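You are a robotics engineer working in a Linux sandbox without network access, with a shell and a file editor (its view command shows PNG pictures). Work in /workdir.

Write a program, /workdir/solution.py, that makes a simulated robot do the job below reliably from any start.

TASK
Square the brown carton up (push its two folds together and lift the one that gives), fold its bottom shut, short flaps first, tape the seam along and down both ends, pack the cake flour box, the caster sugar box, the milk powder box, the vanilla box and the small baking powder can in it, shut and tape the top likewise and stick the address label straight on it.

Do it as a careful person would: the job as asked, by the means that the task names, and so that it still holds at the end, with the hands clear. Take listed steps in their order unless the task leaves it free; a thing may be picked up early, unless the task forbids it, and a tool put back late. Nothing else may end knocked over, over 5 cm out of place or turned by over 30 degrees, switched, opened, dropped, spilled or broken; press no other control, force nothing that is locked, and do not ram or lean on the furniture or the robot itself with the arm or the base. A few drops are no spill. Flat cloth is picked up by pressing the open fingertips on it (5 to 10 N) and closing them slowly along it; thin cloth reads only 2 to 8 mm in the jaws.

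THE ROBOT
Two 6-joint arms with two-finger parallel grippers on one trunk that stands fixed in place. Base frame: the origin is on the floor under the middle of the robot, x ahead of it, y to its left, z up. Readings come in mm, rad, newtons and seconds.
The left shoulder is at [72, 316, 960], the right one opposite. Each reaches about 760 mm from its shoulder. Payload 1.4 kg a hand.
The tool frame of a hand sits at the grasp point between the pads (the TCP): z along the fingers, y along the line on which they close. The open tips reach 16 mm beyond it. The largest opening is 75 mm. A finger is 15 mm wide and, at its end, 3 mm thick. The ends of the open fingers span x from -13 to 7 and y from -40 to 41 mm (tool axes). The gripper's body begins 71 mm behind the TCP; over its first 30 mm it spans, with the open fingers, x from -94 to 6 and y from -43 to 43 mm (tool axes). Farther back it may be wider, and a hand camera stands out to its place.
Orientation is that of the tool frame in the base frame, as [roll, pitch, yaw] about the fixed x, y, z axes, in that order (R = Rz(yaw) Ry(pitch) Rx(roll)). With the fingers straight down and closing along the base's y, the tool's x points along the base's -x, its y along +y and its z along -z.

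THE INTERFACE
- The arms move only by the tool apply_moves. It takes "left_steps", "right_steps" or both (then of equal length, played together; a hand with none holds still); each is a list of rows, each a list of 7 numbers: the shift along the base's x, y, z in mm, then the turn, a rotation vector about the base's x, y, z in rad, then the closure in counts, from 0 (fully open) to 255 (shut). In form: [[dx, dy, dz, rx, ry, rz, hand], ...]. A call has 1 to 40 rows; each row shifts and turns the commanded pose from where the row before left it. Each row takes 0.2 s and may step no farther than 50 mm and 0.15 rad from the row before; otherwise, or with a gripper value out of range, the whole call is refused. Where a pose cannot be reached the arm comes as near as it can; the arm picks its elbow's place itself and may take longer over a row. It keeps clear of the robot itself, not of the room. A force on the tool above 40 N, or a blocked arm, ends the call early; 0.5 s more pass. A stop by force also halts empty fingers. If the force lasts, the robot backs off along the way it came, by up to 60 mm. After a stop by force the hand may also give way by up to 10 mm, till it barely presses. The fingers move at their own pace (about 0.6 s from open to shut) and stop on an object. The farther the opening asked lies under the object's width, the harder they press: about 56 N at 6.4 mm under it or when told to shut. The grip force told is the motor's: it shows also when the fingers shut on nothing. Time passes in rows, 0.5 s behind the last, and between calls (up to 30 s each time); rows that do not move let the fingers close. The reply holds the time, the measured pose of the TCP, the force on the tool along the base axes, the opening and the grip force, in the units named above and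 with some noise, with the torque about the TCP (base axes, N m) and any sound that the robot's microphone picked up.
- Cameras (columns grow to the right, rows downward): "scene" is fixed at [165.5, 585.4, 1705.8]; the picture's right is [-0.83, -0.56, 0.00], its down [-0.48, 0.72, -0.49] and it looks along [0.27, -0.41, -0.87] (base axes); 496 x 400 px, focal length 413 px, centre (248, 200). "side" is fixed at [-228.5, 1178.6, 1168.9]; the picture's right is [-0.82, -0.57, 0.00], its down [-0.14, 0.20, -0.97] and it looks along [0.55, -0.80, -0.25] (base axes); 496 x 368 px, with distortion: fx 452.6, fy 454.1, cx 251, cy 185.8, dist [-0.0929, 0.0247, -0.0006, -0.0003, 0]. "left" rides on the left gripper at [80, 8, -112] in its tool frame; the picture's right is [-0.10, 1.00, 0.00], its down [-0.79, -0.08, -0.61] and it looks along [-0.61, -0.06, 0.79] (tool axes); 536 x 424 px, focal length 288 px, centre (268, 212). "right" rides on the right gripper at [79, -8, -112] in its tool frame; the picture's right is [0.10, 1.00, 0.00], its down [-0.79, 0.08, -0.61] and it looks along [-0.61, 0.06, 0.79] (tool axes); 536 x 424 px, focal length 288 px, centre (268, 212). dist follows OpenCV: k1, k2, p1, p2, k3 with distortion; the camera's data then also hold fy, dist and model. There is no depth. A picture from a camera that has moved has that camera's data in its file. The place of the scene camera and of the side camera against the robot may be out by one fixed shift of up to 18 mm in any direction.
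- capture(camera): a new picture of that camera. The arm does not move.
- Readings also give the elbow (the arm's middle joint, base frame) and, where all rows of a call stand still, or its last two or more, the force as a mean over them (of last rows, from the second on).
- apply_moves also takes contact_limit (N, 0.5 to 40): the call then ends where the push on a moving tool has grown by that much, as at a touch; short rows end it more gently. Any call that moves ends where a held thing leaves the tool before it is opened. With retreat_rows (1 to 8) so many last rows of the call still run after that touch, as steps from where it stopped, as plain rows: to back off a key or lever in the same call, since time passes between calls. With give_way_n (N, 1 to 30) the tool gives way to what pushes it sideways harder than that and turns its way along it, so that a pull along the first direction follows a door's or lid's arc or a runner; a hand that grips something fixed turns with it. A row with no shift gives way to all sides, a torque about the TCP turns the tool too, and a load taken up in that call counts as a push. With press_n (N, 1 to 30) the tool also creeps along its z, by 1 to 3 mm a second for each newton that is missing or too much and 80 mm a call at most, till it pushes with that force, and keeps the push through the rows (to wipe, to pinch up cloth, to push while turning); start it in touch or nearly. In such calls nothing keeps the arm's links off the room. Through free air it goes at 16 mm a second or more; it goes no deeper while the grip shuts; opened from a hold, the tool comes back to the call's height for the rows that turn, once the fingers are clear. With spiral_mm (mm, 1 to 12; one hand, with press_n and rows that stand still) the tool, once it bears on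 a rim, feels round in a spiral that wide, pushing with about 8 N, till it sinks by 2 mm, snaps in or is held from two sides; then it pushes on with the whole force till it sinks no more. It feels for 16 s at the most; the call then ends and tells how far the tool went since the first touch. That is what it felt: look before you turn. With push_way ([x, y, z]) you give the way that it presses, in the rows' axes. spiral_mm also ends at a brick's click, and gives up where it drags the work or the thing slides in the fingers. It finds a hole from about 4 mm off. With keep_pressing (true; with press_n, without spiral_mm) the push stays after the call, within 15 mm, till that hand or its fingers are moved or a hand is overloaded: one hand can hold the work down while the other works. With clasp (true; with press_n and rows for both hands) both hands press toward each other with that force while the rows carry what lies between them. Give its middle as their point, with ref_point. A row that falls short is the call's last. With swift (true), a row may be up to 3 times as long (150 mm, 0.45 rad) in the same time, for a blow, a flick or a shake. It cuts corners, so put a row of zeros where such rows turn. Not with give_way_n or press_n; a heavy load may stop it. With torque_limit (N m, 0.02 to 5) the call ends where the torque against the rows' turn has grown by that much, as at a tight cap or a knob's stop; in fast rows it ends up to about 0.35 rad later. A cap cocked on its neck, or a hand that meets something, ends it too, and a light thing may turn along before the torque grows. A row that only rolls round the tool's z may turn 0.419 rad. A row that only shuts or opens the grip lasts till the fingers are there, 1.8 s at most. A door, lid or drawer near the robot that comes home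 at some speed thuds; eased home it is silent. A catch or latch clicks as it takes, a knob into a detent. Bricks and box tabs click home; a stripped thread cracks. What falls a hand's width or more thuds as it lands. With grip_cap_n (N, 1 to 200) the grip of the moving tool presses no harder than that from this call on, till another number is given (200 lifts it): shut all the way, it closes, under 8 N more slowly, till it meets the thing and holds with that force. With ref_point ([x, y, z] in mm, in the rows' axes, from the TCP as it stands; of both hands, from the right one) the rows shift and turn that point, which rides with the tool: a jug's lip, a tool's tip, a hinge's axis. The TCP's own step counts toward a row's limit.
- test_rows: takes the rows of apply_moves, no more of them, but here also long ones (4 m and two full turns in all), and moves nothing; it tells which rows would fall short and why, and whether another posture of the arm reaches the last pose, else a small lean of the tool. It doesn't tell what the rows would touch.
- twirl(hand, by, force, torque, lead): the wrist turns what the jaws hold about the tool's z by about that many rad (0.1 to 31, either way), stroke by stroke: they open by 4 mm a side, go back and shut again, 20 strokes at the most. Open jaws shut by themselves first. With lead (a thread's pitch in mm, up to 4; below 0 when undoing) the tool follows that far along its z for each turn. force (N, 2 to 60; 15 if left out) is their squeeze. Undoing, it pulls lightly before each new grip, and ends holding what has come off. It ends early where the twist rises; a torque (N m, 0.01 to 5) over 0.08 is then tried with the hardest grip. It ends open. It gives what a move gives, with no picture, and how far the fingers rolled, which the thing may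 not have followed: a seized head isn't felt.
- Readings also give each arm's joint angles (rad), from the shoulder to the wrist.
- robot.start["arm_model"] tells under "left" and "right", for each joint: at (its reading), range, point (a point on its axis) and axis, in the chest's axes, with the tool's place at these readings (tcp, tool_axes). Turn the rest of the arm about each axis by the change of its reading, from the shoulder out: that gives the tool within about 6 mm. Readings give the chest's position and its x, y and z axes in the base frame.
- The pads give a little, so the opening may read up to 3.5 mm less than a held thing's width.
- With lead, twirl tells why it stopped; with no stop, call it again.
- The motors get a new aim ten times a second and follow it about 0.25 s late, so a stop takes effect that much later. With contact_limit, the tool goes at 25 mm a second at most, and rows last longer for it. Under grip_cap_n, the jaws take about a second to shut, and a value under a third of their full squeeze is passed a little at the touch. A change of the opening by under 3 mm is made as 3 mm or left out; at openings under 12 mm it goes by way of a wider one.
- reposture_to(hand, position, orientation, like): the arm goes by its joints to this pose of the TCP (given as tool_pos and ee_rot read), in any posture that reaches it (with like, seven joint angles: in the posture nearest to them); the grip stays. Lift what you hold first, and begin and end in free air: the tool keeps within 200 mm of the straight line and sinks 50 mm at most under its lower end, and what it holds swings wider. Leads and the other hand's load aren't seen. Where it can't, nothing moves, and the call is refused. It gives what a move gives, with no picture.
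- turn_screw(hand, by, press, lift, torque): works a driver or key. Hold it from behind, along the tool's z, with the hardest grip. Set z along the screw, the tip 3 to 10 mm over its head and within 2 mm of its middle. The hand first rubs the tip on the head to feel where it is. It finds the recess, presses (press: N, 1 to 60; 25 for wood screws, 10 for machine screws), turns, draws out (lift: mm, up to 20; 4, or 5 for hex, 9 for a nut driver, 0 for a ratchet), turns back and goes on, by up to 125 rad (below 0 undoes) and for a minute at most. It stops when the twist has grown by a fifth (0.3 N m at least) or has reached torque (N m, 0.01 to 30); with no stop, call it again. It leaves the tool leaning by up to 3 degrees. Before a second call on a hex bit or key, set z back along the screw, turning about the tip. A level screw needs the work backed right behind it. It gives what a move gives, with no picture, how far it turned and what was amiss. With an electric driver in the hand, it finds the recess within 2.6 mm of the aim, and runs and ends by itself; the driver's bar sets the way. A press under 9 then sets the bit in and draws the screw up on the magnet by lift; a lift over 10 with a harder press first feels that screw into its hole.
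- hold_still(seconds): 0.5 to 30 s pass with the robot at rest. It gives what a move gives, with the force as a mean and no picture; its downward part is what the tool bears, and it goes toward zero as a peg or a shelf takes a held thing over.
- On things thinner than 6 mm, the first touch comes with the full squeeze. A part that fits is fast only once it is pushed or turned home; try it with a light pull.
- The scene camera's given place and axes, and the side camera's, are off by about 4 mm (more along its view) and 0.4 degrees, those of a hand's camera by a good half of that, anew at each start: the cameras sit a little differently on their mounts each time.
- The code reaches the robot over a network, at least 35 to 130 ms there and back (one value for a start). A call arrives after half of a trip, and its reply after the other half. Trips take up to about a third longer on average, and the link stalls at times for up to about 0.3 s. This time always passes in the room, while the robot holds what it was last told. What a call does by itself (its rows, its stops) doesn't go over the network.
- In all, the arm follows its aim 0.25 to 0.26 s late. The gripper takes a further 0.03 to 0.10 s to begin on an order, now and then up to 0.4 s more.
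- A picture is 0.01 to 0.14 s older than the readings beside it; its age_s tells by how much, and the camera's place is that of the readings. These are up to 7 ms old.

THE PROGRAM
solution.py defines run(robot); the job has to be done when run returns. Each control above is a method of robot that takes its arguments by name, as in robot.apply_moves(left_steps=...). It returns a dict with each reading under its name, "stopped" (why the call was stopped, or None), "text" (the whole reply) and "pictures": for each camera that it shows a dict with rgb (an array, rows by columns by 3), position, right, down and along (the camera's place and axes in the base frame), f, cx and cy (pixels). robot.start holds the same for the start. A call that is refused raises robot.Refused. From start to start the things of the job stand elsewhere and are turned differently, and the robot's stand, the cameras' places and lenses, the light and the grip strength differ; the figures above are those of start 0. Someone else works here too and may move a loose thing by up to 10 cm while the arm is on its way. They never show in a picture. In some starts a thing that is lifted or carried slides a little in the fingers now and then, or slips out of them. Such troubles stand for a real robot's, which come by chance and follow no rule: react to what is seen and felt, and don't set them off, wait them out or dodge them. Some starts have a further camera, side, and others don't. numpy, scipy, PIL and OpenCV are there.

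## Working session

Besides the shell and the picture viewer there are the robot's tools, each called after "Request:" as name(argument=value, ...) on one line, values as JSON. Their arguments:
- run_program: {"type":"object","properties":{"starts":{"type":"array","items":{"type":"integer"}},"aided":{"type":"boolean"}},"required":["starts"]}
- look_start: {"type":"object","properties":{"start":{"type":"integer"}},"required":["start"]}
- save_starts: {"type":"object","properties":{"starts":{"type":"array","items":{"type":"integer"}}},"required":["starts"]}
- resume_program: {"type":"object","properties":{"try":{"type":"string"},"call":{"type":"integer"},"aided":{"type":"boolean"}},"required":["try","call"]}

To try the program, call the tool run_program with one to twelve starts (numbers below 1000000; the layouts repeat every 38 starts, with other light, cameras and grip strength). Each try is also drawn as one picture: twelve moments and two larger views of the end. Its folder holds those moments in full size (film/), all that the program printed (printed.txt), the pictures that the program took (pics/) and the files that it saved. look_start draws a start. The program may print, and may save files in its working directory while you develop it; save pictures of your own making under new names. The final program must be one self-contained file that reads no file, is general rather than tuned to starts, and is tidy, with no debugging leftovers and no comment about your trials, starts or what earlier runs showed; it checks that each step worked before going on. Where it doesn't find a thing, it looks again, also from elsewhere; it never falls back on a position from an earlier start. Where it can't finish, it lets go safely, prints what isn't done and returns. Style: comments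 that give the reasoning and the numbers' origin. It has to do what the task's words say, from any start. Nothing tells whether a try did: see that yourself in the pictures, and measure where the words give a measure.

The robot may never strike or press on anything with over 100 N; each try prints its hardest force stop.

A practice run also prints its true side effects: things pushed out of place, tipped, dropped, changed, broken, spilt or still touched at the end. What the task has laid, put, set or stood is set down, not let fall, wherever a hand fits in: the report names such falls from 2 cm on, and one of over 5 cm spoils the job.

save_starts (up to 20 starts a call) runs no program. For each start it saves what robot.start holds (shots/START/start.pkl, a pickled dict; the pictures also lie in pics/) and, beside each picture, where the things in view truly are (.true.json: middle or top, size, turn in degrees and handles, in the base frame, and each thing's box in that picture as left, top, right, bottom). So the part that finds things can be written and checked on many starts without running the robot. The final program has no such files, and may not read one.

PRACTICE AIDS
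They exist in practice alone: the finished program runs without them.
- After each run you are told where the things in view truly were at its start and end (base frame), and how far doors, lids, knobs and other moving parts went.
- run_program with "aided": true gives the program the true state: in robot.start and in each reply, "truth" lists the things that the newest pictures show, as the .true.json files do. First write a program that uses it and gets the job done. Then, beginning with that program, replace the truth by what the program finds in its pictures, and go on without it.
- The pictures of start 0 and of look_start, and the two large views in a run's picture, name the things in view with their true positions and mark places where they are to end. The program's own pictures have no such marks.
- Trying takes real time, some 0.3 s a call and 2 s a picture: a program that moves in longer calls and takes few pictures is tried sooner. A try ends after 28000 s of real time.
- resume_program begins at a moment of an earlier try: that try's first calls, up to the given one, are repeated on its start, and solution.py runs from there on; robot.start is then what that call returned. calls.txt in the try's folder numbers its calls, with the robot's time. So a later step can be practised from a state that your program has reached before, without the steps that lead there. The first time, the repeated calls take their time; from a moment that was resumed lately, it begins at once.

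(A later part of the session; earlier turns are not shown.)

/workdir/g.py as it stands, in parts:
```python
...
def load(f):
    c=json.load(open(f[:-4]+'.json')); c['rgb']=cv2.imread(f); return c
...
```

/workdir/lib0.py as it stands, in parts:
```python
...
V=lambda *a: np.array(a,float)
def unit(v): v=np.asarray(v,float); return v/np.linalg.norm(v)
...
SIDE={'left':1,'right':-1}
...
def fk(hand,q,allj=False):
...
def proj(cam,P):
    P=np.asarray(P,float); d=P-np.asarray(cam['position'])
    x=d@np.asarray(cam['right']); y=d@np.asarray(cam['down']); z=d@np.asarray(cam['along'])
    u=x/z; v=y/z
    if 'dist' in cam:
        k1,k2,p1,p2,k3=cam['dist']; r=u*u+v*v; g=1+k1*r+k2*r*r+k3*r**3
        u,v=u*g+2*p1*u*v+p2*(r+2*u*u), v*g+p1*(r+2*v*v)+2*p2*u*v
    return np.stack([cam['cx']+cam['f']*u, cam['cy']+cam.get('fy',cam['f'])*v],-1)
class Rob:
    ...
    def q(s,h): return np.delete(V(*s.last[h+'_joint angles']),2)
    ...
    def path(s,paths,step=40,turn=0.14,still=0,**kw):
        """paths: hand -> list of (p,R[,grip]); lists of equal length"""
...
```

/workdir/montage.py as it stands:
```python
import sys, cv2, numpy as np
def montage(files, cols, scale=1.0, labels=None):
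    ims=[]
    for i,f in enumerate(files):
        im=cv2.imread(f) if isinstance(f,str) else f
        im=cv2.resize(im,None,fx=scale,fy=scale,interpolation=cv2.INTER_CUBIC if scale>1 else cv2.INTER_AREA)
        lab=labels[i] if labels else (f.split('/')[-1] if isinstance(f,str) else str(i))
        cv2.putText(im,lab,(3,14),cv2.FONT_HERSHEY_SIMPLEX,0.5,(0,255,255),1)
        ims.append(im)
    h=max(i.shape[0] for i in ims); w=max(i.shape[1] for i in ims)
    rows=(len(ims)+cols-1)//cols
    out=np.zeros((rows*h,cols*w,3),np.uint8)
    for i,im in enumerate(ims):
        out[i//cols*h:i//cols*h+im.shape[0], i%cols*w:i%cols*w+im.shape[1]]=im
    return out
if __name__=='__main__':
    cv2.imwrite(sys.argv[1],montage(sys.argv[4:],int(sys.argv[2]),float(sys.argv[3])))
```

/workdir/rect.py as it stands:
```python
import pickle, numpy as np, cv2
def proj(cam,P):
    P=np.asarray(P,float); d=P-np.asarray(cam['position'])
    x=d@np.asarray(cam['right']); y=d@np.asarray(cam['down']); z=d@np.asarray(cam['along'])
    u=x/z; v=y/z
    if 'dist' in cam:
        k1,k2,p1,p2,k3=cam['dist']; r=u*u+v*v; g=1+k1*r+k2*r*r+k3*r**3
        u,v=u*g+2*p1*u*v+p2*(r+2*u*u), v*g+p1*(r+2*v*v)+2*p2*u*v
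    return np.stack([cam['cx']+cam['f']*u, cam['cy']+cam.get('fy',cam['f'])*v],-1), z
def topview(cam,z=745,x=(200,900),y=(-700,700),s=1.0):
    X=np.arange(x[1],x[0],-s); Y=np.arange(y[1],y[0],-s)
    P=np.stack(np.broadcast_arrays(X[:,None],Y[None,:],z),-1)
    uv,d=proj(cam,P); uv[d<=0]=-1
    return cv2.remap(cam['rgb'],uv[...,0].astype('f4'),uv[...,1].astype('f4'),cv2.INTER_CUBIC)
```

Request:
run_program(starts=[36,3])

```text
start 36: the program ran to its end; ended at 338 s after 184 calls; force stops 0; side effects: none; picture: runs/008_start36/film.png
truly, at the start (base frame, mm): brown carton middle [423.0, 95.0, 742.0], turned -88.0 degrees; cake flour box middle [457.0, 333.0, 764.0], turned -170.0 degrees; brown carton inside top [379.0, 94.0, 818.0], turned -88.0 degrees; caster sugar box middle [442.0, 417.0, 761.0], turned -170.0 degrees; milk powder box middle [472.0, 500.0, 759.0], turned -170.0 degrees; vanilla box middle [455.0, 566.0, 758.0], turned -170.0 degrees; small baking powder can middle [365.0, 514.0, 764.0], turned -170.0 degrees; address label middle [393.0, -417.0, 823.0], turned -88.0 degrees; brown carton back bottom flap middle [338.0, -57.0, 751.0], turned to 0.0 degrees (shut 90.0, open 0.0); brown carton front bottom flap middle [334.0, 92.0, 742.0], turned to 0.0 degrees (shut 90.0, open 0.0); brown carton left bottom flap middle [337.0, 128.0, 748.0], turned to 0.0 degrees (shut 90.0, open 0.0); brown carton back wall middle [427.0, -55.0, 751.0], turned to 178.0 degrees (shut 90.0, open 0.0); brown carton left wall middle [422.0, 130.0, 748.0], turned to 2.0 degrees (shut 90.0, open 0.0); brown carton back top flap middle [516.0, -53.0, 751.0], turned to 0.0 degrees (shut 90.0, open 0.0); brown carton front top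 flap middle [512.0, 97.0, 742.0], turned to 0.0 degrees (shut 90.0, open 0.0); brown carton left top flap middle [507.0, 132.0, 748.0], turned to 0.0 degrees (shut 90.0, open 0.0)
truly, at the end (base frame, mm): brown carton middle [423.0, 95.0, 742.0], turned -88.0 degrees; cake flour box middle [457.0, 333.0, 764.0], turned -170.0 degrees; brown carton inside top [379.0, 94.0, 818.0], turned -88.0 degrees; caster sugar box middle [442.0, 417.0, 761.0], turned -170.0 degrees; milk powder box middle [472.0, 500.0, 759.0], turned -170.0 degrees; vanilla box middle [455.0, 566.0, 758.0], turned -170.0 degrees; small baking powder can middle [365.0, 514.0, 764.0], turned -170.0 degrees; address label middle [393.0, -417.0, 823.0], turned -88.0 degrees; label feeder middle [419.0, -416.0, 785.0], turned -88.0 degrees; white goods tray middle [437.0, 441.0, 746.0], turned -170.0 degrees; tape board middle [476.0, -343.0, 744.0], turned -88.0 degrees; red tape gun middle [477.0, -268.0, 777.0], turned 2.0 degrees
truly, parts that move: brown carton back bottom flap turns from 90 (shut) to 0 (open) degrees: 0 at the start, 0 to 0 on the way, 0 at the end; brown carton front bottom flap turns from 90 (shut) to 0 (open) degrees: 0 at the start, 0 to 0 on the way, 0 at the end; brown carton left bottom flap turns from 90 (shut) to 0 (open) degrees: 0 at the start, 0 to 0 on the way, 0 at the end; brown carton back wall turns from 90 (shut) to 0 (open) degrees: 178 at the start, 178 to 178 on the way, 178 at the end; brown carton left wall turns from 90 (shut) to 0 (open) degrees: 2 at the start, 2 to 2 on the way, 2 at the end; brown carton back top flap turns from 90 (shut) to 0 (open) degrees: 0 at the start, 0 to 0 on the way, 0 at the end; brown carton front top flap turns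 from 90 (shut) to 0 (open) degrees: 0 at the start, 0 to 0 on the way, 0 at the end; brown carton left top flap turns from 90 (shut) to 0 (open) degrees: 0 at the start, 0 to 0 on the way, 0 at the end

start 3: the program ran to its end; ended at 341 s after 184 calls; force stops 0; side effects: none; picture: runs/008_start3/film.png
truly, at the start (base frame, mm): brown carton middle [447.0, 52.0, 742.0], turned -87.0 degrees; cake flour box middle [408.0, 355.0, 764.0], turned 166.0 degrees; brown carton inside top [403.0, 50.0, 818.0], turned -87.0 degrees; caster sugar box middle [429.0, 438.0, 761.0], turned 166.0 degrees; milk powder box middle [492.0, 501.0, 759.0], turned 166.0 degrees; vanilla box middle [504.0, 568.0, 758.0], turned 166.0 degrees; small baking powder can middle [400.0, 559.0, 764.0], turned 166.0 degrees; address label middle [433.0, -430.0, 823.0], turned -87.0 degrees; label feeder middle [459.0, -429.0, 785.0], turned -87.0 degrees; tape board middle [514.0, -354.0, 744.0], turned -87.0 degrees; red tape gun middle [513.0, -278.0, 777.0], turned 3.0 degrees; brown carton right bottom flap middle [373.0, -137.0, 744.0], turned to -0.0 degrees (shut 90.0, open 0.0); white goods tray middle [435.0, 462.0, 746.0], turned 166.0 degrees; brown carton back bottom flap middle [367.0, -102.0, 751.0], turned to 0.0 degrees (shut 90.0, open 0.0); brown carton right wall middle [458.0, -133.0, 744.0], turned to 2.0 degrees (shut 90.0, open 0.0); brown carton back wall middle [456.0, -97.0, 751.0], turned to 178.0 degrees (shut 90.0, open 0.0)
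truly, at the end (base frame, mm): brown carton middle [447.0, 52.0, 742.0], turned -87.0 degrees; cake flour box middle [408.0, 355.0, 764.0], turned 166.0 degrees; brown carton inside top [403.0, 50.0, 818.0], turned -87.0 degrees; caster sugar box middle [429.0, 438.0, 761.0], turned 166.0 degrees; milk powder box middle [492.0, 501.0, 759.0], turned 166.0 degrees; vanilla box middle [504.0, 568.0, 758.0], turned 166.0 degrees; small baking powder can middle [400.0, 559.0, 764.0], turned 166.0 degrees; address label middle [433.0, -430.0, 823.0], turned -87.0 degrees; label feeder middle [459.0, -429.0, 785.0], turned -87.0 degrees; white goods tray middle [435.0, 462.0, 746.0], turned 166.0 degrees; tape board middle [514.0, -354.0, 744.0], turned -87.0 degrees
truly, parts that move: brown carton right bottom flap turns from 90 (shut) to 0 (open) degrees: -0 at the start, -0 to -0 on the way, -0 at the end; brown carton back bottom flap turns from 90 (shut) to 0 (open) degrees: 0 at the start, 0 to 0 on the way, 0 at the end; brown carton right wall turns from 90 (shut) to 0 (open) degrees: 2 at the start, 2 to 2 on the way, 2 at the end; brown carton back wall turns from 90 (shut) to 0 (open) degrees: 178 at the start, 178 to 178 on the way, 178 at the end; brown carton front bottom flap turns from 90 (shut) to 0 (open) degrees: 0 at the start, 0 to 0 on the way, 0 at the end; brown carton left bottom flap turns from 90 (shut) to 0 (open) degrees: 0 at the start, 0 to 0 on the way, 0 at the end; brown carton left wall turns from 90 (shut) to 0 (open) degrees: 2 at the start, 2 to 2 on the way, 2 at the end; brown carton back top flap turns from 90 (shut) to 0 (open) degrees: 0 at the start, 0 to 0 on the way, 0 at the end
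```

```bash
cd /workdir; cat runs/008_*/log.txt | head; cat > sid.py <<'E'
from lib0 import *
np.set_printoptions(precision=2)
def jac(h,q):
    p,R,P,A=fk(h,q,True)
    return np.array([np.r_[np.cross(a,p-x)/1000,a] for x,a in zip(P,A)]).T
if __name__=='__main__':
  for run in ('008_start36','008_start3'):
    D=pickle.load(open(f'runs/{run}/data.pkl','rb'))
    for h in SIDE:
        d=[x for x in D if x['h']==h]
        e=np.array([x['qc']-x['q'] for x in d]); tau=np.array([jac(h,x['q']).T@np.r_[x['F'],x['T']] for x in d]); sg=np.sign(np.array([x['qc']-x['q0'] for x in d]))
        print(run,h)
        for j in range(6):
            A=np.c_[e[:,j],np.ones(len(d))]; k=np.linalg.lstsq(A,tau[:,j],rcond=None)[0]
            E=np.degrees(e[:,j]); s=sg[:,j]
            print(' j',j+1,'kp',k,'res %.2f'%np.std(A@k-tau[:,j]),'lag+ %.2f sd %.2f  lag- %.2f sd %.2f'%(np.median(E[s>0]),E[s>0].std(),np.median(E[s<0]),E[s<0].std()))
E
python3 sid.py
```

```text
008_start36 left
 j 1 kp [-8.95 -0.04] res 0.39 lag+ 0.37 sd 0.25  lag- -0.58 sd 0.46
 j 2 kp [6.54 0.13] res 0.50 lag+ 0.40 sd 0.42  lag- -1.17 sd 0.52
 j 3 kp [-41.81   0.74] res 0.90 lag+ 1.49 sd 0.62  lag- 0.23 sd 0.86
 j 4 kp [0.62 0.13] res 0.75 lag+ 0.42 sd 0.70  lag- -0.83 sd 0.81
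 j 5 kp [-0.52  0.01] res 0.12 lag+ 0.65 sd 0.38  lag- -1.23 sd 0.57
 j 6 kp [-0.41 -0.02] res 0.11 lag+ 1.61 sd 0.68  lag- 0.16 sd 0.60
008_start36 right
 j 1 kp [-18.86   0.06] res 0.43 lag+ 0.37 sd 0.26  lag- -0.32 sd 0.18
 j 2 kp [10.53  0.11] res 0.47 lag+ 0.93 sd 0.43  lag- -0.64 sd 0.52
 j 3 kp [-62.42  -0.05] res 0.47 lag+ 0.68 sd 0.24  lag- -1.06 sd 0.38
 j 4 kp [13.81  0.22] res 0.71 lag+ 0.56 sd 0.30  lag- -1.15 sd 0.32
 j 5 kp [ 1.36 -0.  ] res 0.12 lag+ 0.86 sd 0.31  lag- -0.91 sd 0.28
 j 6 kp [-5.14  0.01] res 0.12 lag+ 0.86 sd 0.34  lag- -0.57 sd 0.41
008_start3 left
 j 1 kp [-15.88   0.02] res 0.37 lag+ 0.33 sd 0.26  lag- -0.19 sd 0.27
 j 2 kp [18.62  0.07] res 0.41 lag+ 0.85 sd 0.29  lag- -0.51 sd 0.38
 j 3 kp [-58.1   -0.04] res 0.47 lag+ 0.74 sd 0.37  lag- -1.30 sd 0.45
 j 4 kp [11.28  0.16] res 0.70 lag+ 0.72 sd 0.38  lag- -0.90 sd 0.48
 j 5 kp [ 2.46 -0.01] res 0.13 lag+ 0.68 sd 0.26  lag- -0.66 sd 0.24
 j 6 kp [-3.23  0.02] res 0.12 lag+ 0.55 sd 0.23  lag- -0.35 sd 0.31
008_start3 right
 j 1 kp [-4.19  0.1 ] res 0.36 lag+ 0.02 sd 0.31  lag- -0.42 sd 0.53
 j 2 kp [17.1   0.23] res 0.38 lag+ 0.69 sd 0.51  lag- -1.03 sd 0.52
 j 3 kp [-50.31   0.38] res 0.62 lag+ 1.23 sd 0.37  lag- -0.85 sd 0.60
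 j 4 kp [6.75 0.22] res 0.73 lag+ 0.96 sd 0.68  lag- -1.16 sd 0.44
 j 5 kp [-0.05 -0.02] res 0.13 lag+ 0.70 sd 0.23  lag- -1.08 sd 0.46
 j 6 kp [-1.03 -0.  ] res 0.11 lag+ 0.54 sd 0.28  lag- -0.98 sd 0.59
```

```bash
cd /workdir; cat > ba.py <<'E'
from lib0 import *
import sys, scipy.sparse as sp, scipy.sparse.linalg as spl
run=sys.argv[1]
D=pickle.load(open(f'runs/{run}/data.pkl','rb'))[1:]
sift=cv2.SIFT_create(1500,contrastThreshold=0.02)
mask={}
for h in SIDE:
    g=np.percentile([cv2.cvtColor(x['cam']['rgb'],cv2.COLOR_RGB2GRAY) for x in D if x['h']==h],85,axis=0)
    mask[h]=cv2.erode((g>125).astype('u1'),np.ones((9,9)))
cv2.imwrite('v/m.png',np.hstack(list(mask.values()))*255)
for x in D:
    c=x['cam']; g=cv2.resize(cv2.cvtColor(c['rgb'],cv2.COLOR_RGB2GRAY),None,fx=1.5,fy=1.5,interpolation=cv2.INTER_CUBIC)
    k,x['des']=sift.detectAndCompute(g,cv2.resize(mask[x['h']],None,fx=1.5,fy=1.5))
    uv=(np.array([a.pt for a in k])+0.5-0.25)/1.5-0.5
    x['n']=(uv-[c['cx']-0.5,c['cy']-0.5])/c['f']
    x['R']=Rot.from_matrix(np.array([c['right'],c['down'],c['along']]).T).as_matrix(); x['p']=V(*c['position'])
bf=cv2.BFMatcher(); par={}
def find(a):
    while par.setdefault(a,a)!=a: par[a]=par[par[a]]; a=par[a]
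    return a
def tri(obs,Rs,ps):
    A=np.zeros((3,3)); b=np.zeros(3)
    for i,n in obs:
        d=unit(Rs[i]@np.r_[n,1]); M=np.eye(3)-np.outer(d,d); A+=M; b+=M@ps[i]
    return np.linalg.solve(A+1e-9*np.eye(3),b),np.linalg.eigvalsh(A)[0]
N=len(D)
for i in range(N):
    for j in range(i):
        a,b=D[i],D[j]
        if a['R'][:,2]@b['R'][:,2]<0.5: continue
        m=[p for p,q in bf.knnMatch(a['des'],b['des'],k=2) if p.distance<0.7*q.distance]
        if len(m)<14: continue
        A=a['n'][[p.queryIdx for p in m]]; B=b['n'][[p.trainIdx for p in m]]
        E,inl=cv2.findEssentialMat(A,B,np.eye(3),cv2.RANSAC,0.99,1/287)
        if inl is None or inl.sum()<12: continue
        for p,o in zip(m,inl.ravel()):
            if o: par[find((i,p.queryIdx))]=find((j,p.trainIdx))
tr={}
for a in list(par): tr.setdefault(find(a),[]).append(a)
Rs=[x['R'] for x in D]; ps=[x['p'] for x in D]; pts=[]; O=[]
for t in tr.values():
    if len(t)<3 or len({i for i,_ in t})<len(t): continue
    obs=[(i,D[i]['n'][k]) for i,k in t]; P,w=tri(obs,Rs,ps)
    if w<0.02 or not(150<P[0]<1000 and abs(P[1])<750 and 690<P[2]<1200): continue
    e=[np.linalg.norm((lambda c:c[:2]/c[2])(Rs[i].T@(P-ps[i]))-n) for i,n in obs]
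    if max(e)>0.15: continue
    for i,n in obs: O.append((i,len(pts),*n))
    pts.append(P)
O=np.array(O); I=O[:,0].astype(int); J=O[:,1].astype(int); n=O[:,2:]; pts=np.array(pts); Rs=np.array(Rs); ps=np.array(ps); R0=Rs.copy(); p0=ps.copy()
print(len(pts),len(O))
def sk(v): 
    z=np.zeros(len(v)); return np.stack([np.stack([z,-v[:,2],v[:,1]],1),np.stack([v[:,2],z,-v[:,0]],1),np.stack([-v[:,1],v[:,0],z],1)],1)
for it in range(40):
    d=pts[J]-ps[I]; c=np.einsum('nji,nj->ni',Rs[I],d); e=(c[:,:2]/c[:,2:]-n)*287
    P=np.zeros((len(c),2,3)); P[:,0,0]=P[:,1,1]=287/c[:,2]; P[:,:,2]=-287*c[:,:2]/c[:,2:]**2
    A=P@Rs[I].transpose(0,2,1); Jc=np.concatenate([-A,A@sk(d),A],2)
    s=max(0.5,20*0.8**it); w=1/np.sqrt(1+(e**2).sum(1)/s**2)/0.4
    cols=np.c_[I[:,None]*6+np.arange(6),6*N+J[:,None]*3+np.arange(3)]
    M=sp.csr_matrix(((Jc*w[:,None,None]).ravel(),(np.repeat(np.arange(2*len(c)),9),np.repeat(cols,2,0).ravel())),shape=(2*len(c),6*N+3*len(pts)))
    pw=np.r_[np.tile([1/10]*3+[1/0.05]*3,N),np.ones(3*len(pts))*1e-2]
    pe=np.r_[np.c_[ps-p0,Rot.from_matrix(Rs@R0.transpose(0,2,1)).as_rotvec()].ravel(),np.zeros(3*len(pts))]
    H=(M.T@M+sp.diags(pw**2)).tocsr(); g=M.T@(e*w[:,None]).ravel()+pw**2*pe
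    Hpp=H[6*N:,6*N:].tobsr((3,3)); Hi=sp.bsr_matrix((np.linalg.inv(Hpp.data),Hpp.indices,Hpp.indptr)).tocsr(); Hcp=H[:6*N,6*N:]
    Sc=(H[:6*N,:6*N]-Hcp@Hi@Hcp.T).toarray(); dc=-np.linalg.solve(Sc,g[:6*N]-Hcp@(Hi@g[6*N:])); dp=-Hi@(g[6*N:]+Hcp.T@dc)
    dc=dc.reshape(-1,6); ps+=dc[:,:3]; Rs=Rot.from_rotvec(dc[:,3:]).as_matrix()@Rs; pts+=dp.reshape(-1,3)
er=np.linalg.norm(e,axis=1); print('median px',np.median(er),(er<1.5).mean())
cnt=np.bincount(I[er<1.5],minlength=N); print(cnt)
pickle.dump(dict(D=[{k:v for k,v in x.items() if k not in('des','n','cam')} for x in D],Rs=Rs,ps=ps,pts=pts,cnt=cnt,I=I[er<1.5],J=J[er<1.5],n=n[er<1.5]),open(f'ba_{run}.pkl','wb'))
E
time python3 ba.py 008_start36 & python3 ba.py 008_start3; wait
```

```text
1928 14525
median px 0.2430343646346236 0.9409294320137693
[172 103  34  71 150 196  78  97 124 109 146 132  78 145 197 114  63  73 110 121 144 111 148 166 188 171 151 117 194  27 121 118  91 164 117 130 113 140 180
 129 187 192  32 158  79 185 163 171 191 133 177 191 112 233 204 115  92 184 241 157 123 123 173 272 147 137 194 190 253 215 216 216 210 199 213 254 233 225
 135 113 172 142 182 177 182 106  97 234 148 156]
1644 10788
median px 0.2372920683667194 0.9324249165739711
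[145  97  39 242 184  82 164 121  74 159 130 135 137 179 122 120 117 219  35  56 152 135  85  65 134  53 121 107 177 210 112 130 174 105 117 163  55  45  69
  38 119  56 148  41 200 148 122 138  75 125 200 118 176  51 156  44 113  10  24  91 148 123 145 115 116 157  69 187  89  62  89  94  33  55  84 144  71 116
 151  39 114  63  33 124 135 172 122  39  53 158]
real	3m5.180s
user	3m5.745s
sys	0m1.454s
```

```bash
cd /workdir; cat > sid2.py <<'E'
from lib0 import *
import sys
from scipy.optimize import least_squares
np.set_printoptions(precision=2)
def grav(h,q):
    p,R,P,A=fk(h,q,True)
    m=[(1.24,(P[1]+P[2])/2,1),(0.85,(P[2]+P[3])/2,2),(0.46,P[3]*.2+P[4]*.8,3),(0.35,P[4]+R[:,2]*35,4),(0.7,p+R@V(-40,0,-85),5)]
    return np.array([sum(np.cross((c-P[j])/1000,-9.81*w*Z)@A[j] for w,c,k in m if k>=j) for j in range(6)])
if __name__=='__main__':
  ALL=[]
  for run in sys.argv[1:]:
    B=pickle.load(open(f'ba_{run}.pkl','rb')); ok=B['cnt']>60
    D=[dict(x,Rt=R,pt=p) for x,R,p,o in zip(B['D'],B['Rs'],B['ps'],ok) if o]
    for x in D:
        p,R=x['pose']; x['mp']=R.T@(x['p']-p); x['mR']=R.T@x['R']; x['g']=grav(x['h'],x['q'])
        p,R,P,A=fk(x['h'],x['q'],True); x['J']=np.array([np.r_[np.cross(a,x['p']-c),a] for c,a in zip(P,A)]).T
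    for h in SIDE: print(h,np.mean([x['mp'] for x in D if x['h']==h],0),np.std([x['mp'] for x in D if x['h']==h],0))
    def dq(v):
        Rg=Rot.from_rotvec(v[3:6]).as_matrix(); out=[]
        for x in D:
            m=v[7:13] if x['h']=='left' else v[13:19]; R=x['pose'][1]
            e=np.r_[Rg@(x['pt']-V(400,0,900))*(1+v[6])+V(400,0,900)+v[:3]-x['p']-R@m[:3],Rot.from_matrix(Rg@x['Rt']@x['R'].T).as_rotvec()-R@m[3:]]
            W=np.diag([1,1,1,400,400,400.]); J=W@x['J']
            out.append(np.linalg.solve(J.T@J+np.eye(6)*100,J.T@W@e))
        return np.degrees(out)
    hs=np.array([x['h']=='left' for x in D]); G=np.array([x['g'] for x in D])
    def res(v,pr=False):
        d=dq(v); o=[]
        for s in (hs,~hs):
            for j in range(6):
                A=np.c_[np.ones(s.sum()),G[s,j],np.tanh(G[s,j]/0.05)*(j>2)]; k=np.linalg.solve(A.T@A+np.diag([1e-3,1e-3,1e-3]),A.T@d[s,j]); e=d[s,j]-A@k; o+=list(e/0.2)
                if pr: print(' j',j+1,k,'res %.2f'%e.std(),'mean %.2f sd %.2f'%(d[s,j].mean(),d[s,j].std()),'g',G[s,j].min().round(1),G[s,j].max().round(1))
        return np.r_[o,v[7:10]/2,v[13:16]/2,v[10:13]/0.004,v[16:19]/0.004,v[:3]/30,v[3:6]/0.05]
    s=least_squares(res,np.zeros(19),x_scale=[1,1,1,.003,.003,.003,.003]+[1,1,1,.003,.003,.003]*2); print(run,s.x[:3],np.degrees(s.x[3:6]),s.x[6]*100,s.x[7:10],np.degrees(s.x[10:13]),s.x[13:16],np.degrees(s.x[16:19])); res(s.x,True)
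    d=dq(s.x); ALL.append((D,d,G,hs))
  pickle.dump(ALL,open('sid2.pkl','wb'))
  im=np.full((1000,1800,3),255,'u1'); k=0
  for D,d,G,hs in ALL:
    sg=np.sign([x['qc']-x['q0'] for x in D])
    for s in (hs,~hs):
        for j in range(6):
            g=G[s,j] if j else np.array([x['q'][0] for x in D])[s]; y=d[s,j]-d[s,j].mean(); cv2.rectangle(im,(300*j,250*k),(300*j+300,250*k+250),(0,0,0))
            cv2.putText(im,'j%d %.1f..%.1f'%(j+1,g.min(),g.max()),(300*j+5,250*k+15),0,0.5,(0,0,0))
            for a,b,c in zip(g,y,sg[s,j]): cv2.circle(im,(int(300*j+10+280*(a-g.min())/np.ptp(g)),int(250*k+125-b*50)),3,(0,0,255) if c>0 else (255,0,0),-1)
        k+=1
  cv2.imwrite('v/a.png',im)
E
python3 sid2.py 008_start36 008_start3
```

```text
left [  79.38    7.23 -112.48] [0.57 0.42 0.27]
right [  79.63   -8.22 -113.03] [0.46 0.43 0.24]
008_start36 [-13.34  -3.12 -11.81] [-0.37  3.24 -0.31] -0.3521709893310188 [-3.96  0.38  2.14] [-0.04 -0.12  0.01] [-4.1  -0.12  3.14] [ 0.04 -0.02  0.1 ]
 j 1 [0.17 0.   0.  ] res 0.27 mean 0.17 sd 0.27 g 0.0 0.0
 j 2 [0.44 0.06 0.  ] res 0.20 mean 0.72 sd 0.24 g 0.4 10.3
 j 3 [ 1.1  -0.22  0.  ] res 0.25 mean -0.05 sd 0.26 g 4.5 6.0
 j 4 [2.94 0.5  0.22] res 0.22 mean 3.45 sd 0.36 g -0.2 1.6
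 j 5 [-0.83  1.76  0.03] res 0.22 mean -0.67 sd 0.57 g -0.5 0.6
 j 6 [-0.97  0.02  0.04] res 0.26 mean -0.97 sd 0.26 g -0.0 0.0
 j 1 [0.47 0.   0.  ] res 0.43 mean 0.47 sd 0.43 g 0.0 0.0
 j 2 [0.72 0.09 0.  ] res 0.37 mean 1.19 sd 0.44 g -0.2 9.3
 j 3 [-0.84  0.25  0.  ] res 0.42 mean 0.53 sd 0.43 g 4.4 6.2
 j 4 [ 5.01 -0.42 -0.07] res 0.62 mean 4.59 sd 0.65 g -0.2 1.5
 j 5 [2.31 0.26 0.3 ] res 0.18 mean 2.41 sd 0.38 g -0.6 0.5
 j 6 [-1.46  0.94 -0.03] res 0.38 mean -1.46 sd 0.38 g -0.0 0.0
left [  78.9     7.73 -111.89] [0.44 0.66 0.29]
right [  79.18   -8.62 -112.24] [0.66 0.5  0.39]
008_start3 [ 1.64 -4.56 -3.25] [-0.67  0.28  0.36] -0.07299797420195804 [-1.38  0.57  4.24] [ 0.03  0.19 -0.01] [ 1.49 -0.57 -2.76] [ 0.01 -0.19 -0.  ]
 j 1 [-0.62  0.    0.  ] res 0.23 mean -0.62 sd 0.23 g 0.0 0.0
 j 2 [0.11 0.02 0.  ] res 0.19 mean 0.18 sd 0.20 g -1.4 9.5
 j 3 [ 0.74 -0.12  0.  ] res 0.39 mean 0.09 sd 0.39 g 3.8 6.1
 j 4 [-0.82  0.17  0.23] res 0.30 mean -0.47 sd 0.32 g -0.6 1.5
 j 5 [-2.16  0.7  -0.  ] res 0.16 mean -2.10 sd 0.26 g -0.5 0.5
 j 6 [1.99 0.41 0.35] res 0.16 mean 2.00 sd 0.19 g -0.0 0.0
 j 1 [-0.29  0.    0.  ] res 0.18 mean -0.29 sd 0.18 g 0.0 0.0
 j 2 [0.2 0.  0. ] res 0.22 mean 0.22 sd 0.22 g -0.6 9.6
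 j 3 [0.01 0.05 0.  ] res 0.32 mean 0.30 sd 0.32 g 4.6 6.3
 j 4 [-0.92  0.25 -0.03] res 0.21 mean -0.75 sd 0.24 g -0.2 1.6
 j 5 [-0.95  0.41  0.12] res 0.17 mean -0.86 sd 0.27 g -0.6 0.5
 j 6 [-1.46 -0.09  0.34] res 0.13 mean -1.43 sd 0.15 g -0.0 0.0
```

View /workdir/v/a.png

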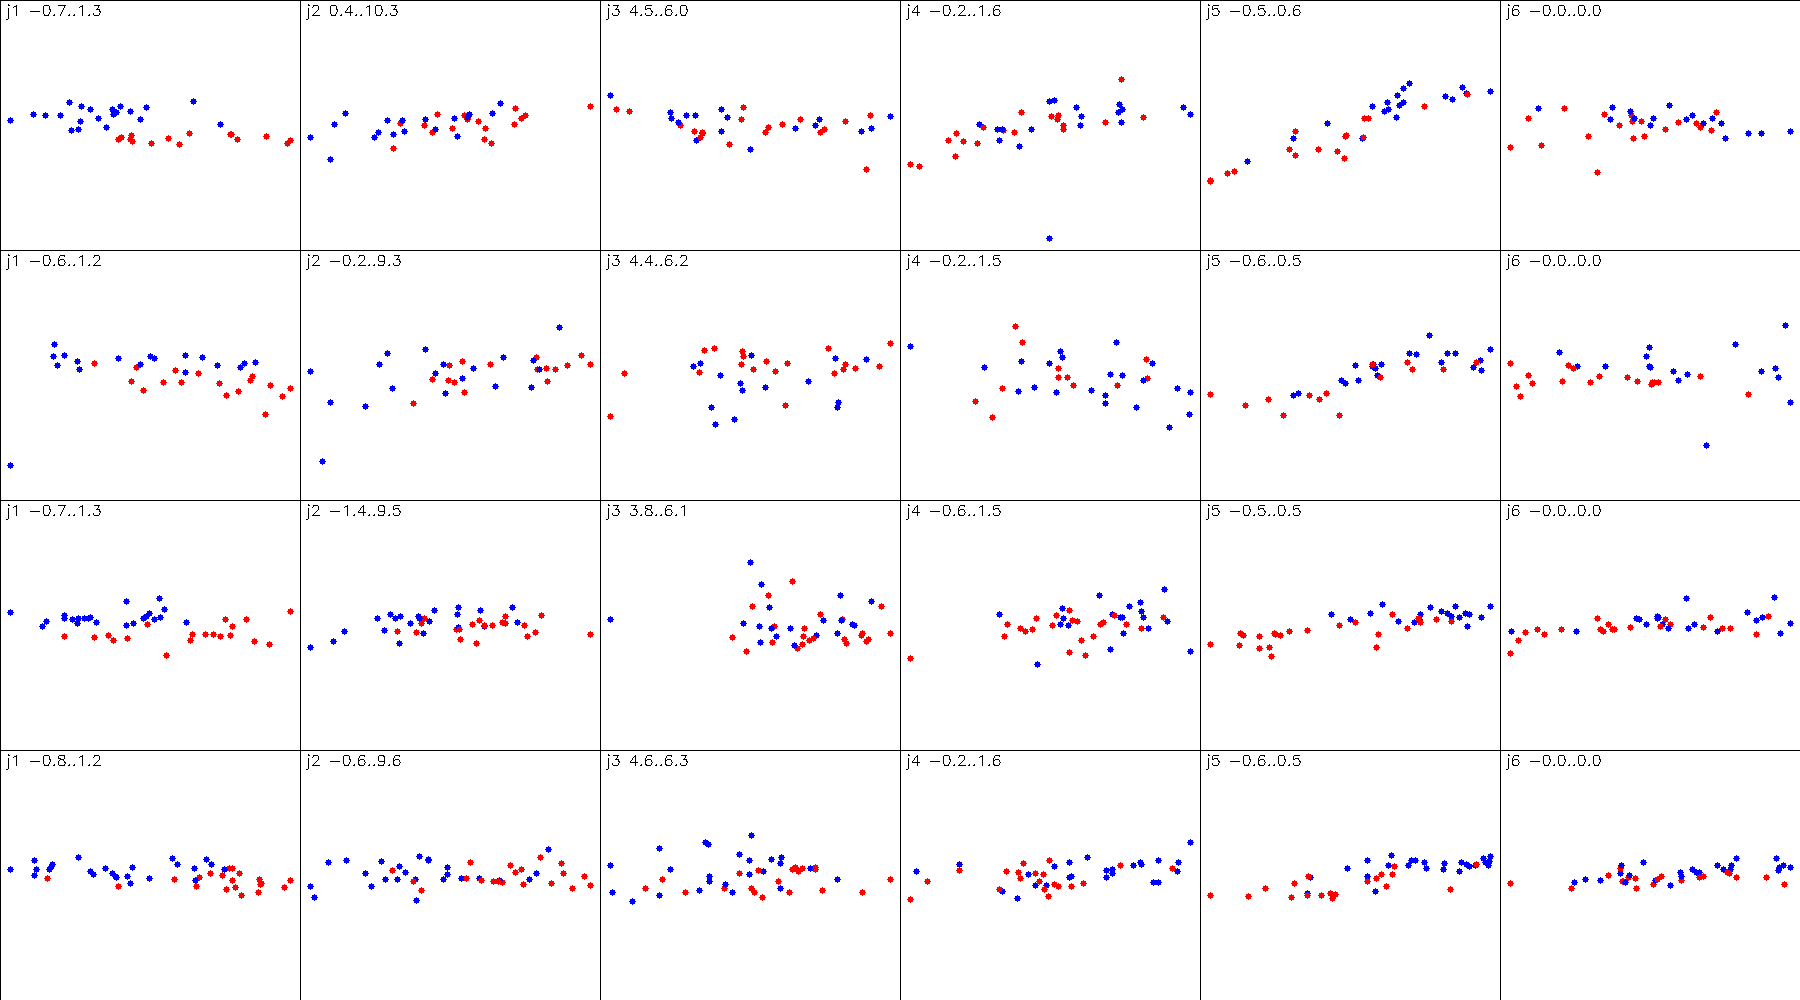

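```bash
cd /workdir
python3 -c "
import rect,pickle
from montage import *
ims=[]
for s in range(38):
    d=pickle.load(open(f'shots/{s}/start.pkl','rb')); k=3.4
    im=rect.topview(d['pictures']['scene'],z=740,x=(180,860),y=(-640,680),s=k)[...,::-1].copy()
    for x in range(200,860,200): cv2.line(im,(0,int((860-x)/k)),(2000,int((860-x)/k)),(255,255,0),1)
    cv2.line(im,(int(680/k),0),(int(680/k),2000),(255,255,0),1)
    ims.append(im)
cv2.imwrite('v/a.png',montage(ims,5))
"
```

```text
(no output)
```

View /workdir/v/a.png

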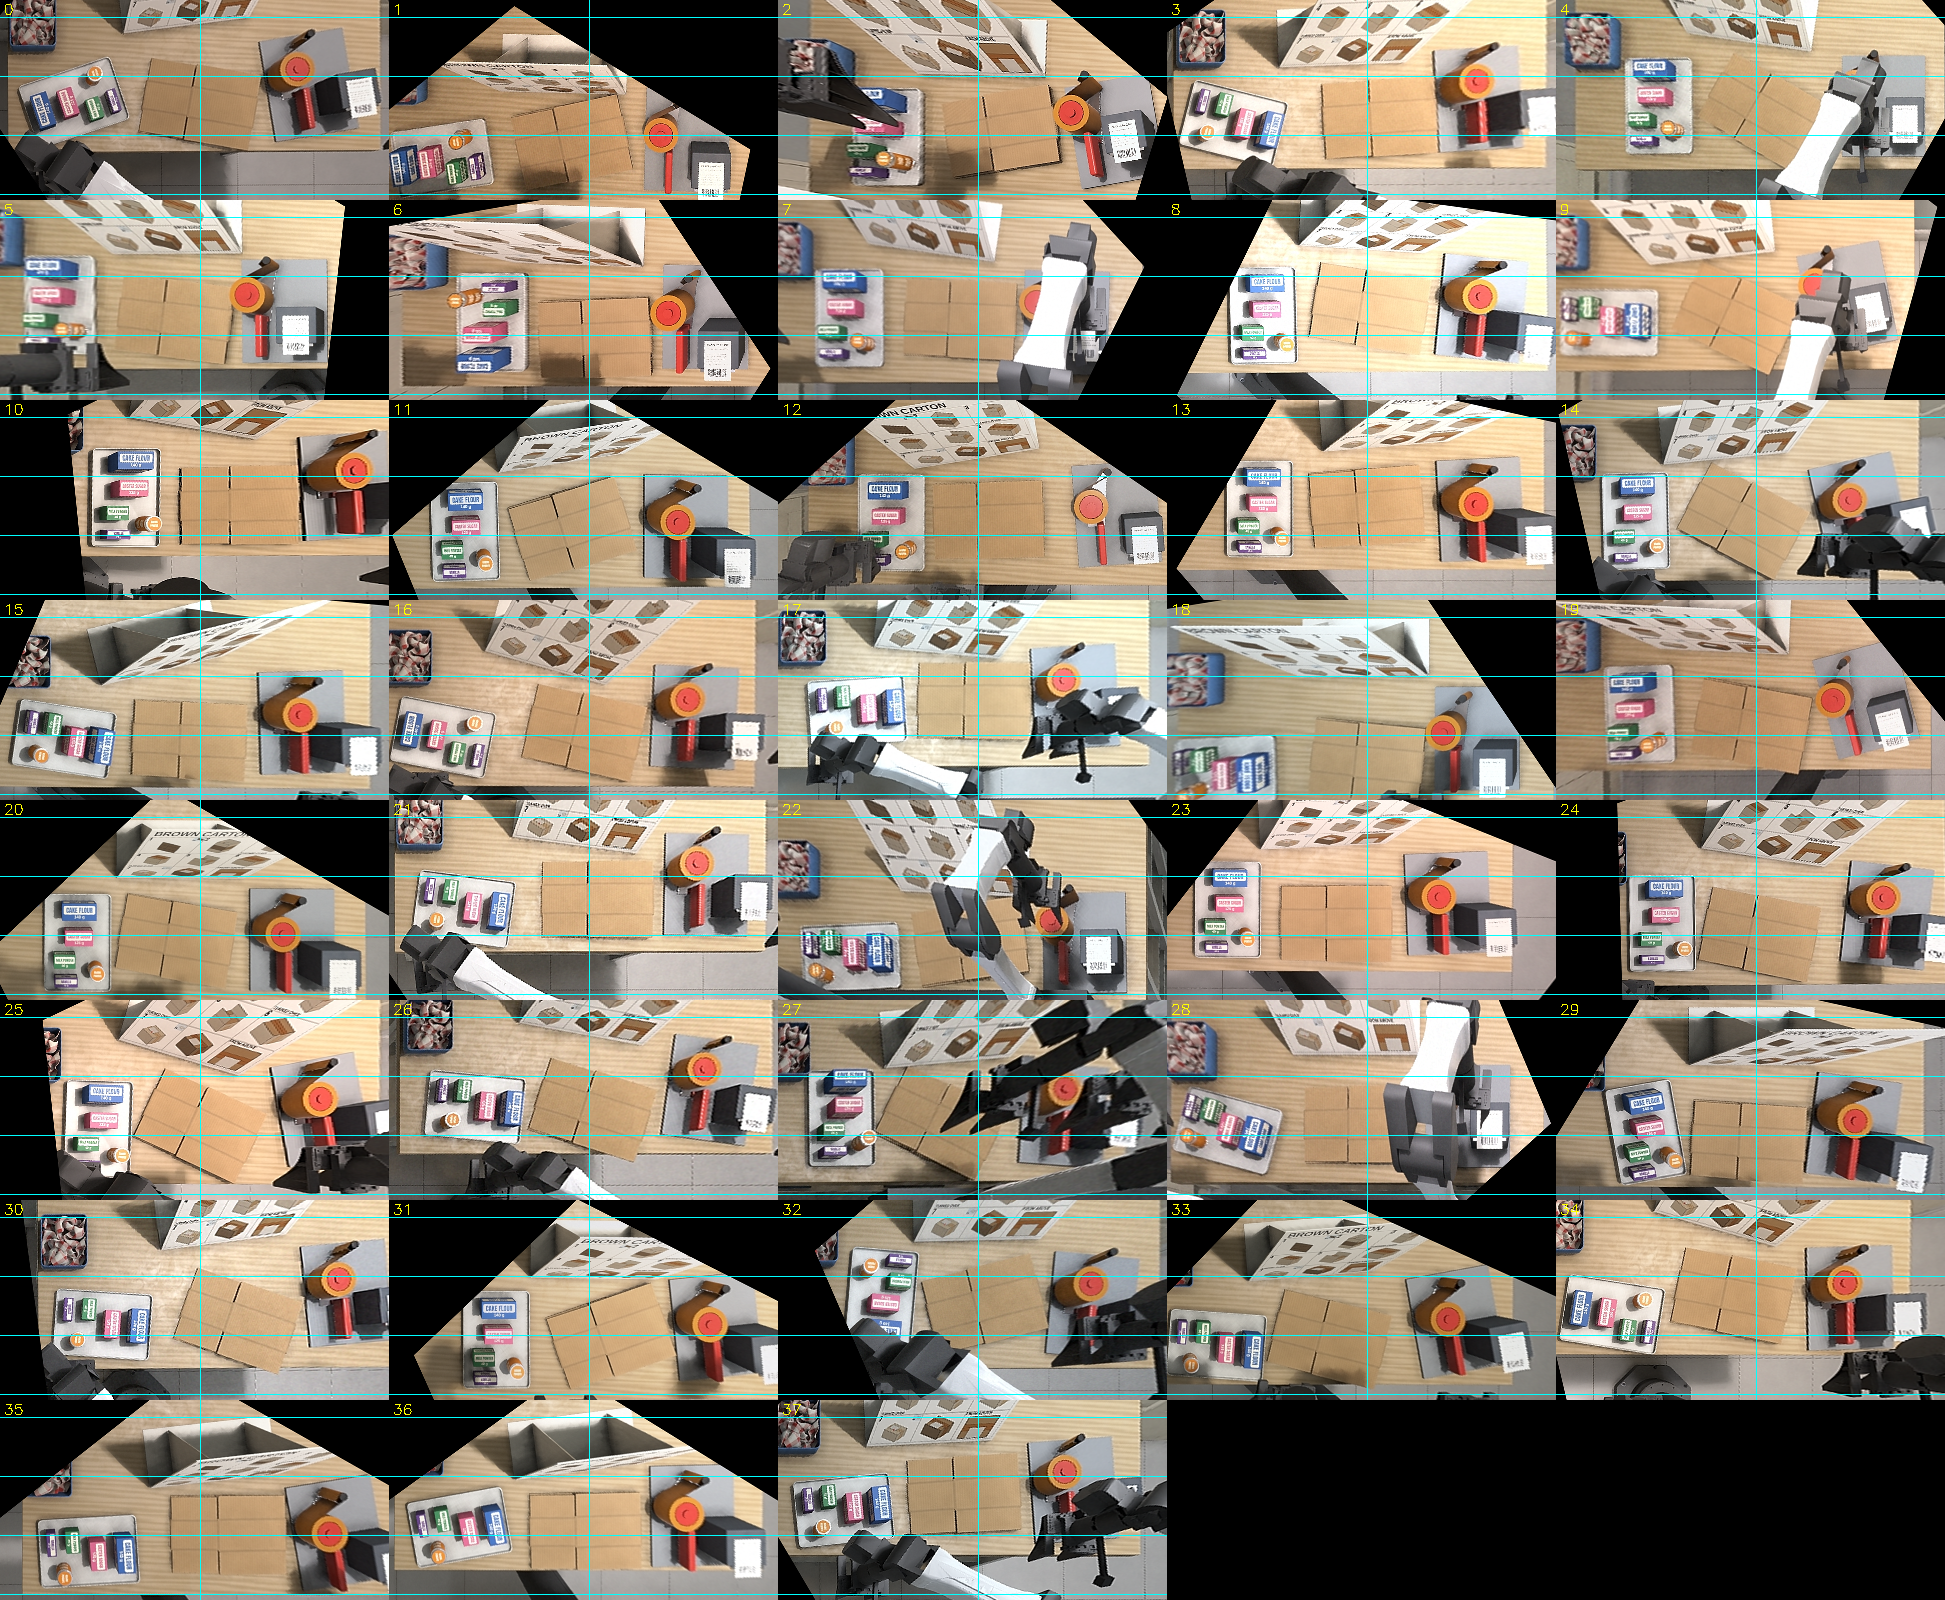

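```bash
cd /workdir; mkdir -p src; cat > src/a_base.py <<'E'
import cv2
import numpy as np
from scipy.optimize import least_squares
from scipy.spatial.transform import Rotation

# ----------------------------------------------------------------------------------------------
# Geometry. Lengths in mm; a pose is (point, rotation matrix) in the base frame.
# ----------------------------------------------------------------------------------------------
X, Y, Z = np.eye(3)
LEFT, RIGHT = "left", "right"
SIDE = {LEFT: 1, RIGHT: -1}


class Trouble(Exception):
    """A step could not be brought about; the message says which."""


def vec(*values):
    return np.array(values, float)


def unit(v):
    return np.asarray(v, float) / np.linalg.norm(v)


def turned(rotvec):
    return cv2.Rodrigues(np.asarray(rotvec, float))[0]


def rot(axis, degrees):
    return turned(unit(axis) * np.radians(degrees))


def rotvec(R):
    return Rotation.from_matrix(R).as_rotvec()


def cross(a, b):
    return vec(a[1] * b[2] - a[2] * b[1], a[2] * b[0] - a[0] * b[2], a[0] * b[1] - a[1] * b[0])


def frame(z, x=None, y=None):
    """Axes with z as given, and x (or y) as near to the given direction as it can be."""
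    z = unit(z)
    if y is None:
        y = cross(z, x)
    x = unit(cross(y, z))
    return np.column_stack([x, cross(z, x), z])


# ----------------------------------------------------------------------------------------------
# The arms. robot.start["arm_model"], turned back to all joints at zero, gives these figures.
# ----------------------------------------------------------------------------------------------
JOINT_RANGE = np.array([[-2.583, 3.019], [-1.536, 2.059], [0.035, 3.054],
                        [-1.536, 1.536], [0.035, 3.107], [-2.059, 2.059]])
UPPER_ARM, FOREARM, FOREARM_KINK, WRIST_LINK = 264.0, np.hypot(245, 60), np.arctan2(60, 245), 74.0
WRIST_TO_TCP = vec(44, 0, 166.3)


def chain(hand, q):
    """Tool pose at joint angles q, and a point on each joint's axis with that axis."""
    s = SIDE[hand]
    out, across = vec(np.cos(q[0]), -s * np.sin(q[0]), 0), vec(s * np.sin(q[0]), np.cos(q[0]), 0)

    def leaning(angle):
        return out * np.sin(angle) + Z * np.cos(angle)

    foot = vec(60, 300 * s, 960)
    shoulder = foot + 20 * out
    elbow = shoulder + UPPER_ARM * leaning(q[1])
    knuckle = elbow + FOREARM * leaning(q[1] + q[2] - FOREARM_KINK)
    link, normal = leaning(q[1] + q[2] + q[3]), leaning(q[1] + q[2] + q[3] + np.pi / 2)
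    wrist = knuckle + WRIST_LINK * link
    z = link * np.sin(q[4]) - s * across * np.cos(q[4])
    x = normal * np.cos(q[5]) - s * cross(z, normal) * np.sin(q[5])
    R = np.column_stack([x, cross(z, x), z])
    points = np.array([foot, shoulder, elbow, knuckle, wrist, wrist])
    axes = np.array([-s * Z, across, across, across, -s * normal, -s * z])
    return wrist + R @ WRIST_TO_TCP, R, points, axes


def pose_at(hand, q):
    return chain(hand, q)[:2]


def joints_for(hand, p, R):
    """Joint angles for a tool pose, and the room (rad) left to the nearest limit; < 0: no reach."""
    s = SIDE[hand]
    wrist = p - R @ WRIST_TO_TCP - vec(60, 300 * s, 960)
    azimuth = np.arctan2(wrist[1], wrist[0])
    out = vec(np.cos(azimuth), np.sin(azimuth), 0)
    z = R[:, 2]
    pitch = np.arctan2(z @ out, z[2])
    if pitch < -1:
        pitch += 2 * np.pi
    normal = out * np.cos(pitch) - Z * np.sin(pitch)
    r, h = wrist @ out - 20 - WRIST_LINK * np.sin(pitch), wrist[2] - WRIST_LINK * np.cos(pitch)
    span = np.hypot(r, h)
    bend = np.arccos(np.clip((span ** 2 - UPPER_ARM ** 2 - FOREARM ** 2) / (2 * UPPER_ARM * FOREARM), -1, 1))
    q2 = np.arctan2(r, h) - np.arctan2(FOREARM * np.sin(bend), UPPER_ARM + FOREARM * np.cos(bend))
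    q3 = bend + FOREARM_KINK
    q = vec(-s * azimuth, q2, q3, pitch - q2 - q3, np.arccos(np.clip(-s * (z @ cross(Z, out)), -1, 1)),
            -s * np.arctan2(-(R[:, 1] @ normal), R[:, 0] @ normal))
    # The last 8 mm before the arm is stretched straight count as out of reach.
    room = min((q - JOINT_RANGE[:, 0]).min(), (JOINT_RANGE[:, 1] - q).min(), (UPPER_ARM + FOREARM - 8 - span) / 100)
    return q, room


def torques(hand, q, force, at):
    """Joint torques (N m) from a force (N) at a point given in tool axes."""
    p, R, points, axes = chain(hand, q)
    return np.einsum("ij,ij->i", np.cross((p + R @ at - points) / 1000, force), axes)


def own_weight(hand, q):
    """Joint torques (N m) from the links' weight; the masses (kg) are those usual for such an arm."""
    p, R, points, axes = chain(hand, q)
    links = [(1.24, (points[1] + points[2]) / 2), (0.85, (points[2] + points[3]) / 2),
             (0.46, 0.2 * points[3] + 0.8 * points[4]), (0.35, points[4] + 35 * R[:, 2]),
             (0.70, p + R @ vec(-40, 0, -85))]
    total = np.zeros(6)
    for k, (mass, centre) in enumerate(links):
        lever = (centre - points[:k + 2]) / 1000
        total[:k + 2] += 9.81 * mass * (lever[:, 0] * axes[:k + 2, 1] - lever[:, 1] * axes[:k + 2, 0])
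    return total


class View:
    """A picture with the pose of its camera (axes: right, down, along)."""

    def __init__(self, picture):
        self.rgb = np.ascontiguousarray(picture["rgb"])
        self.p = vec(*picture["position"])
        self.R = Rotation.from_matrix(np.array([picture["right"], picture["down"], picture["along"]]).T).as_matrix()
        self.f = picture["f"]
        # Pixel centres lie at whole numbers here, half a pixel off the camera's own count.
        self.centre = vec(picture["cx"], picture["cy"]) - 0.5
        self.free = np.ones(self.rgb.shape[:2], bool)
        self.hand = None

    def project(self, points):
        local = (np.asarray(points) - self.p) @ self.R
        return self.centre + self.f * local[..., :2] / np.maximum(local[..., 2:], 1.0)

    def rays(self, pixels):
        flat = (np.asarray(pixels, float) - self.centre) / self.f
        return np.concatenate([flat, np.ones(flat.shape[:-1] + (1,))], -1) @ self.R.T

    def on_level(self, pixels, z):
        rays = self.rays(pixels)
        return self.p + rays * ((z - self.p[2]) / np.minimum(rays[..., 2:], -1e-3))
E
python3 - <<'E'
import sys; sys.path.insert(0,'src')
import a_base as A, lib0, sid2, numpy as np, pickle, cv2
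rng=np.random.default_rng(0)
for h in A.SIDE:
    q=rng.uniform(0.2,1.2,6); p,R=A.pose_at(h,q); p2,R2=lib0.fk(h,q); print(p-p2,abs(R-R2).max(),A.joints_for(h,p,R)[0]-q,A.own_weight(h,q)-sid2.grav(h,q), abs(A.chain(h,q)[3]-np.array(lib0.fk(h,q,True)[3])).max())
B=pickle.load(open('ba_008_start3.pkl','rb')); P=B['pts']; print(np.histogram(P[:,2],np.arange(720,860,5)))
D=pickle.load(open('runs/008_start3/data.pkl','rb'))[1:]
ims=[np.median([x['cam']['rgb'] for x in D if x['h']==h],axis=0).astype('u1') for h in A.SIDE]
im=cv2.resize(np.hstack(ims)[...,::-1],None,fx=1.5,fy=1.5)
for k in range(2):
  for u in range(0,536,50): cv2.line(im,(int((k*536+u)*1.5),0),(int((k*536+u)*1.5),900),(255,255,0)); cv2.putText(im,str(u),(int((k*536+u)*1.5),12),0,0.4,(0,0,255))
for v in range(0,424,50): cv2.line(im,(0,int(v*1.5)),(2000,int(v*1.5)),(255,255,0)); cv2.putText(im,str(v),(0,int(v*1.5)),0,0.4,(0,0,255))
cv2.imwrite('v/a.png',im)
E
```

```text
[-0.  0.  0.] 3.3306690738754696e-16 [ 0.  0. -0.  0.  0. -0.] [ 0. -0. -0. -0.  0.  0.] 3.3306690738754696e-16
[ 0.  0. -0.] 2.220446049250313e-16 [-0.  0. -0.  0. -0. -0.] [ 0.  0.  0.  0. -0.  0.] 1.1102230246251565e-16
(array([  2,   4,   8,  19,  45,  83,  98,  50,  33,  41,  56,  75, 103, 157,  90,  43,  26,  24,  39,  82,  86,  27,  55,  23,   9,   7,   7]), array([720, 725, 730, 735, 740, 745, 750, 755, 760, 765, 770, 775, 780, 785, 790, 795, 800, 805, 810, 815, 820, 825, 830, 835, 840, 845, 850, 855]))
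```

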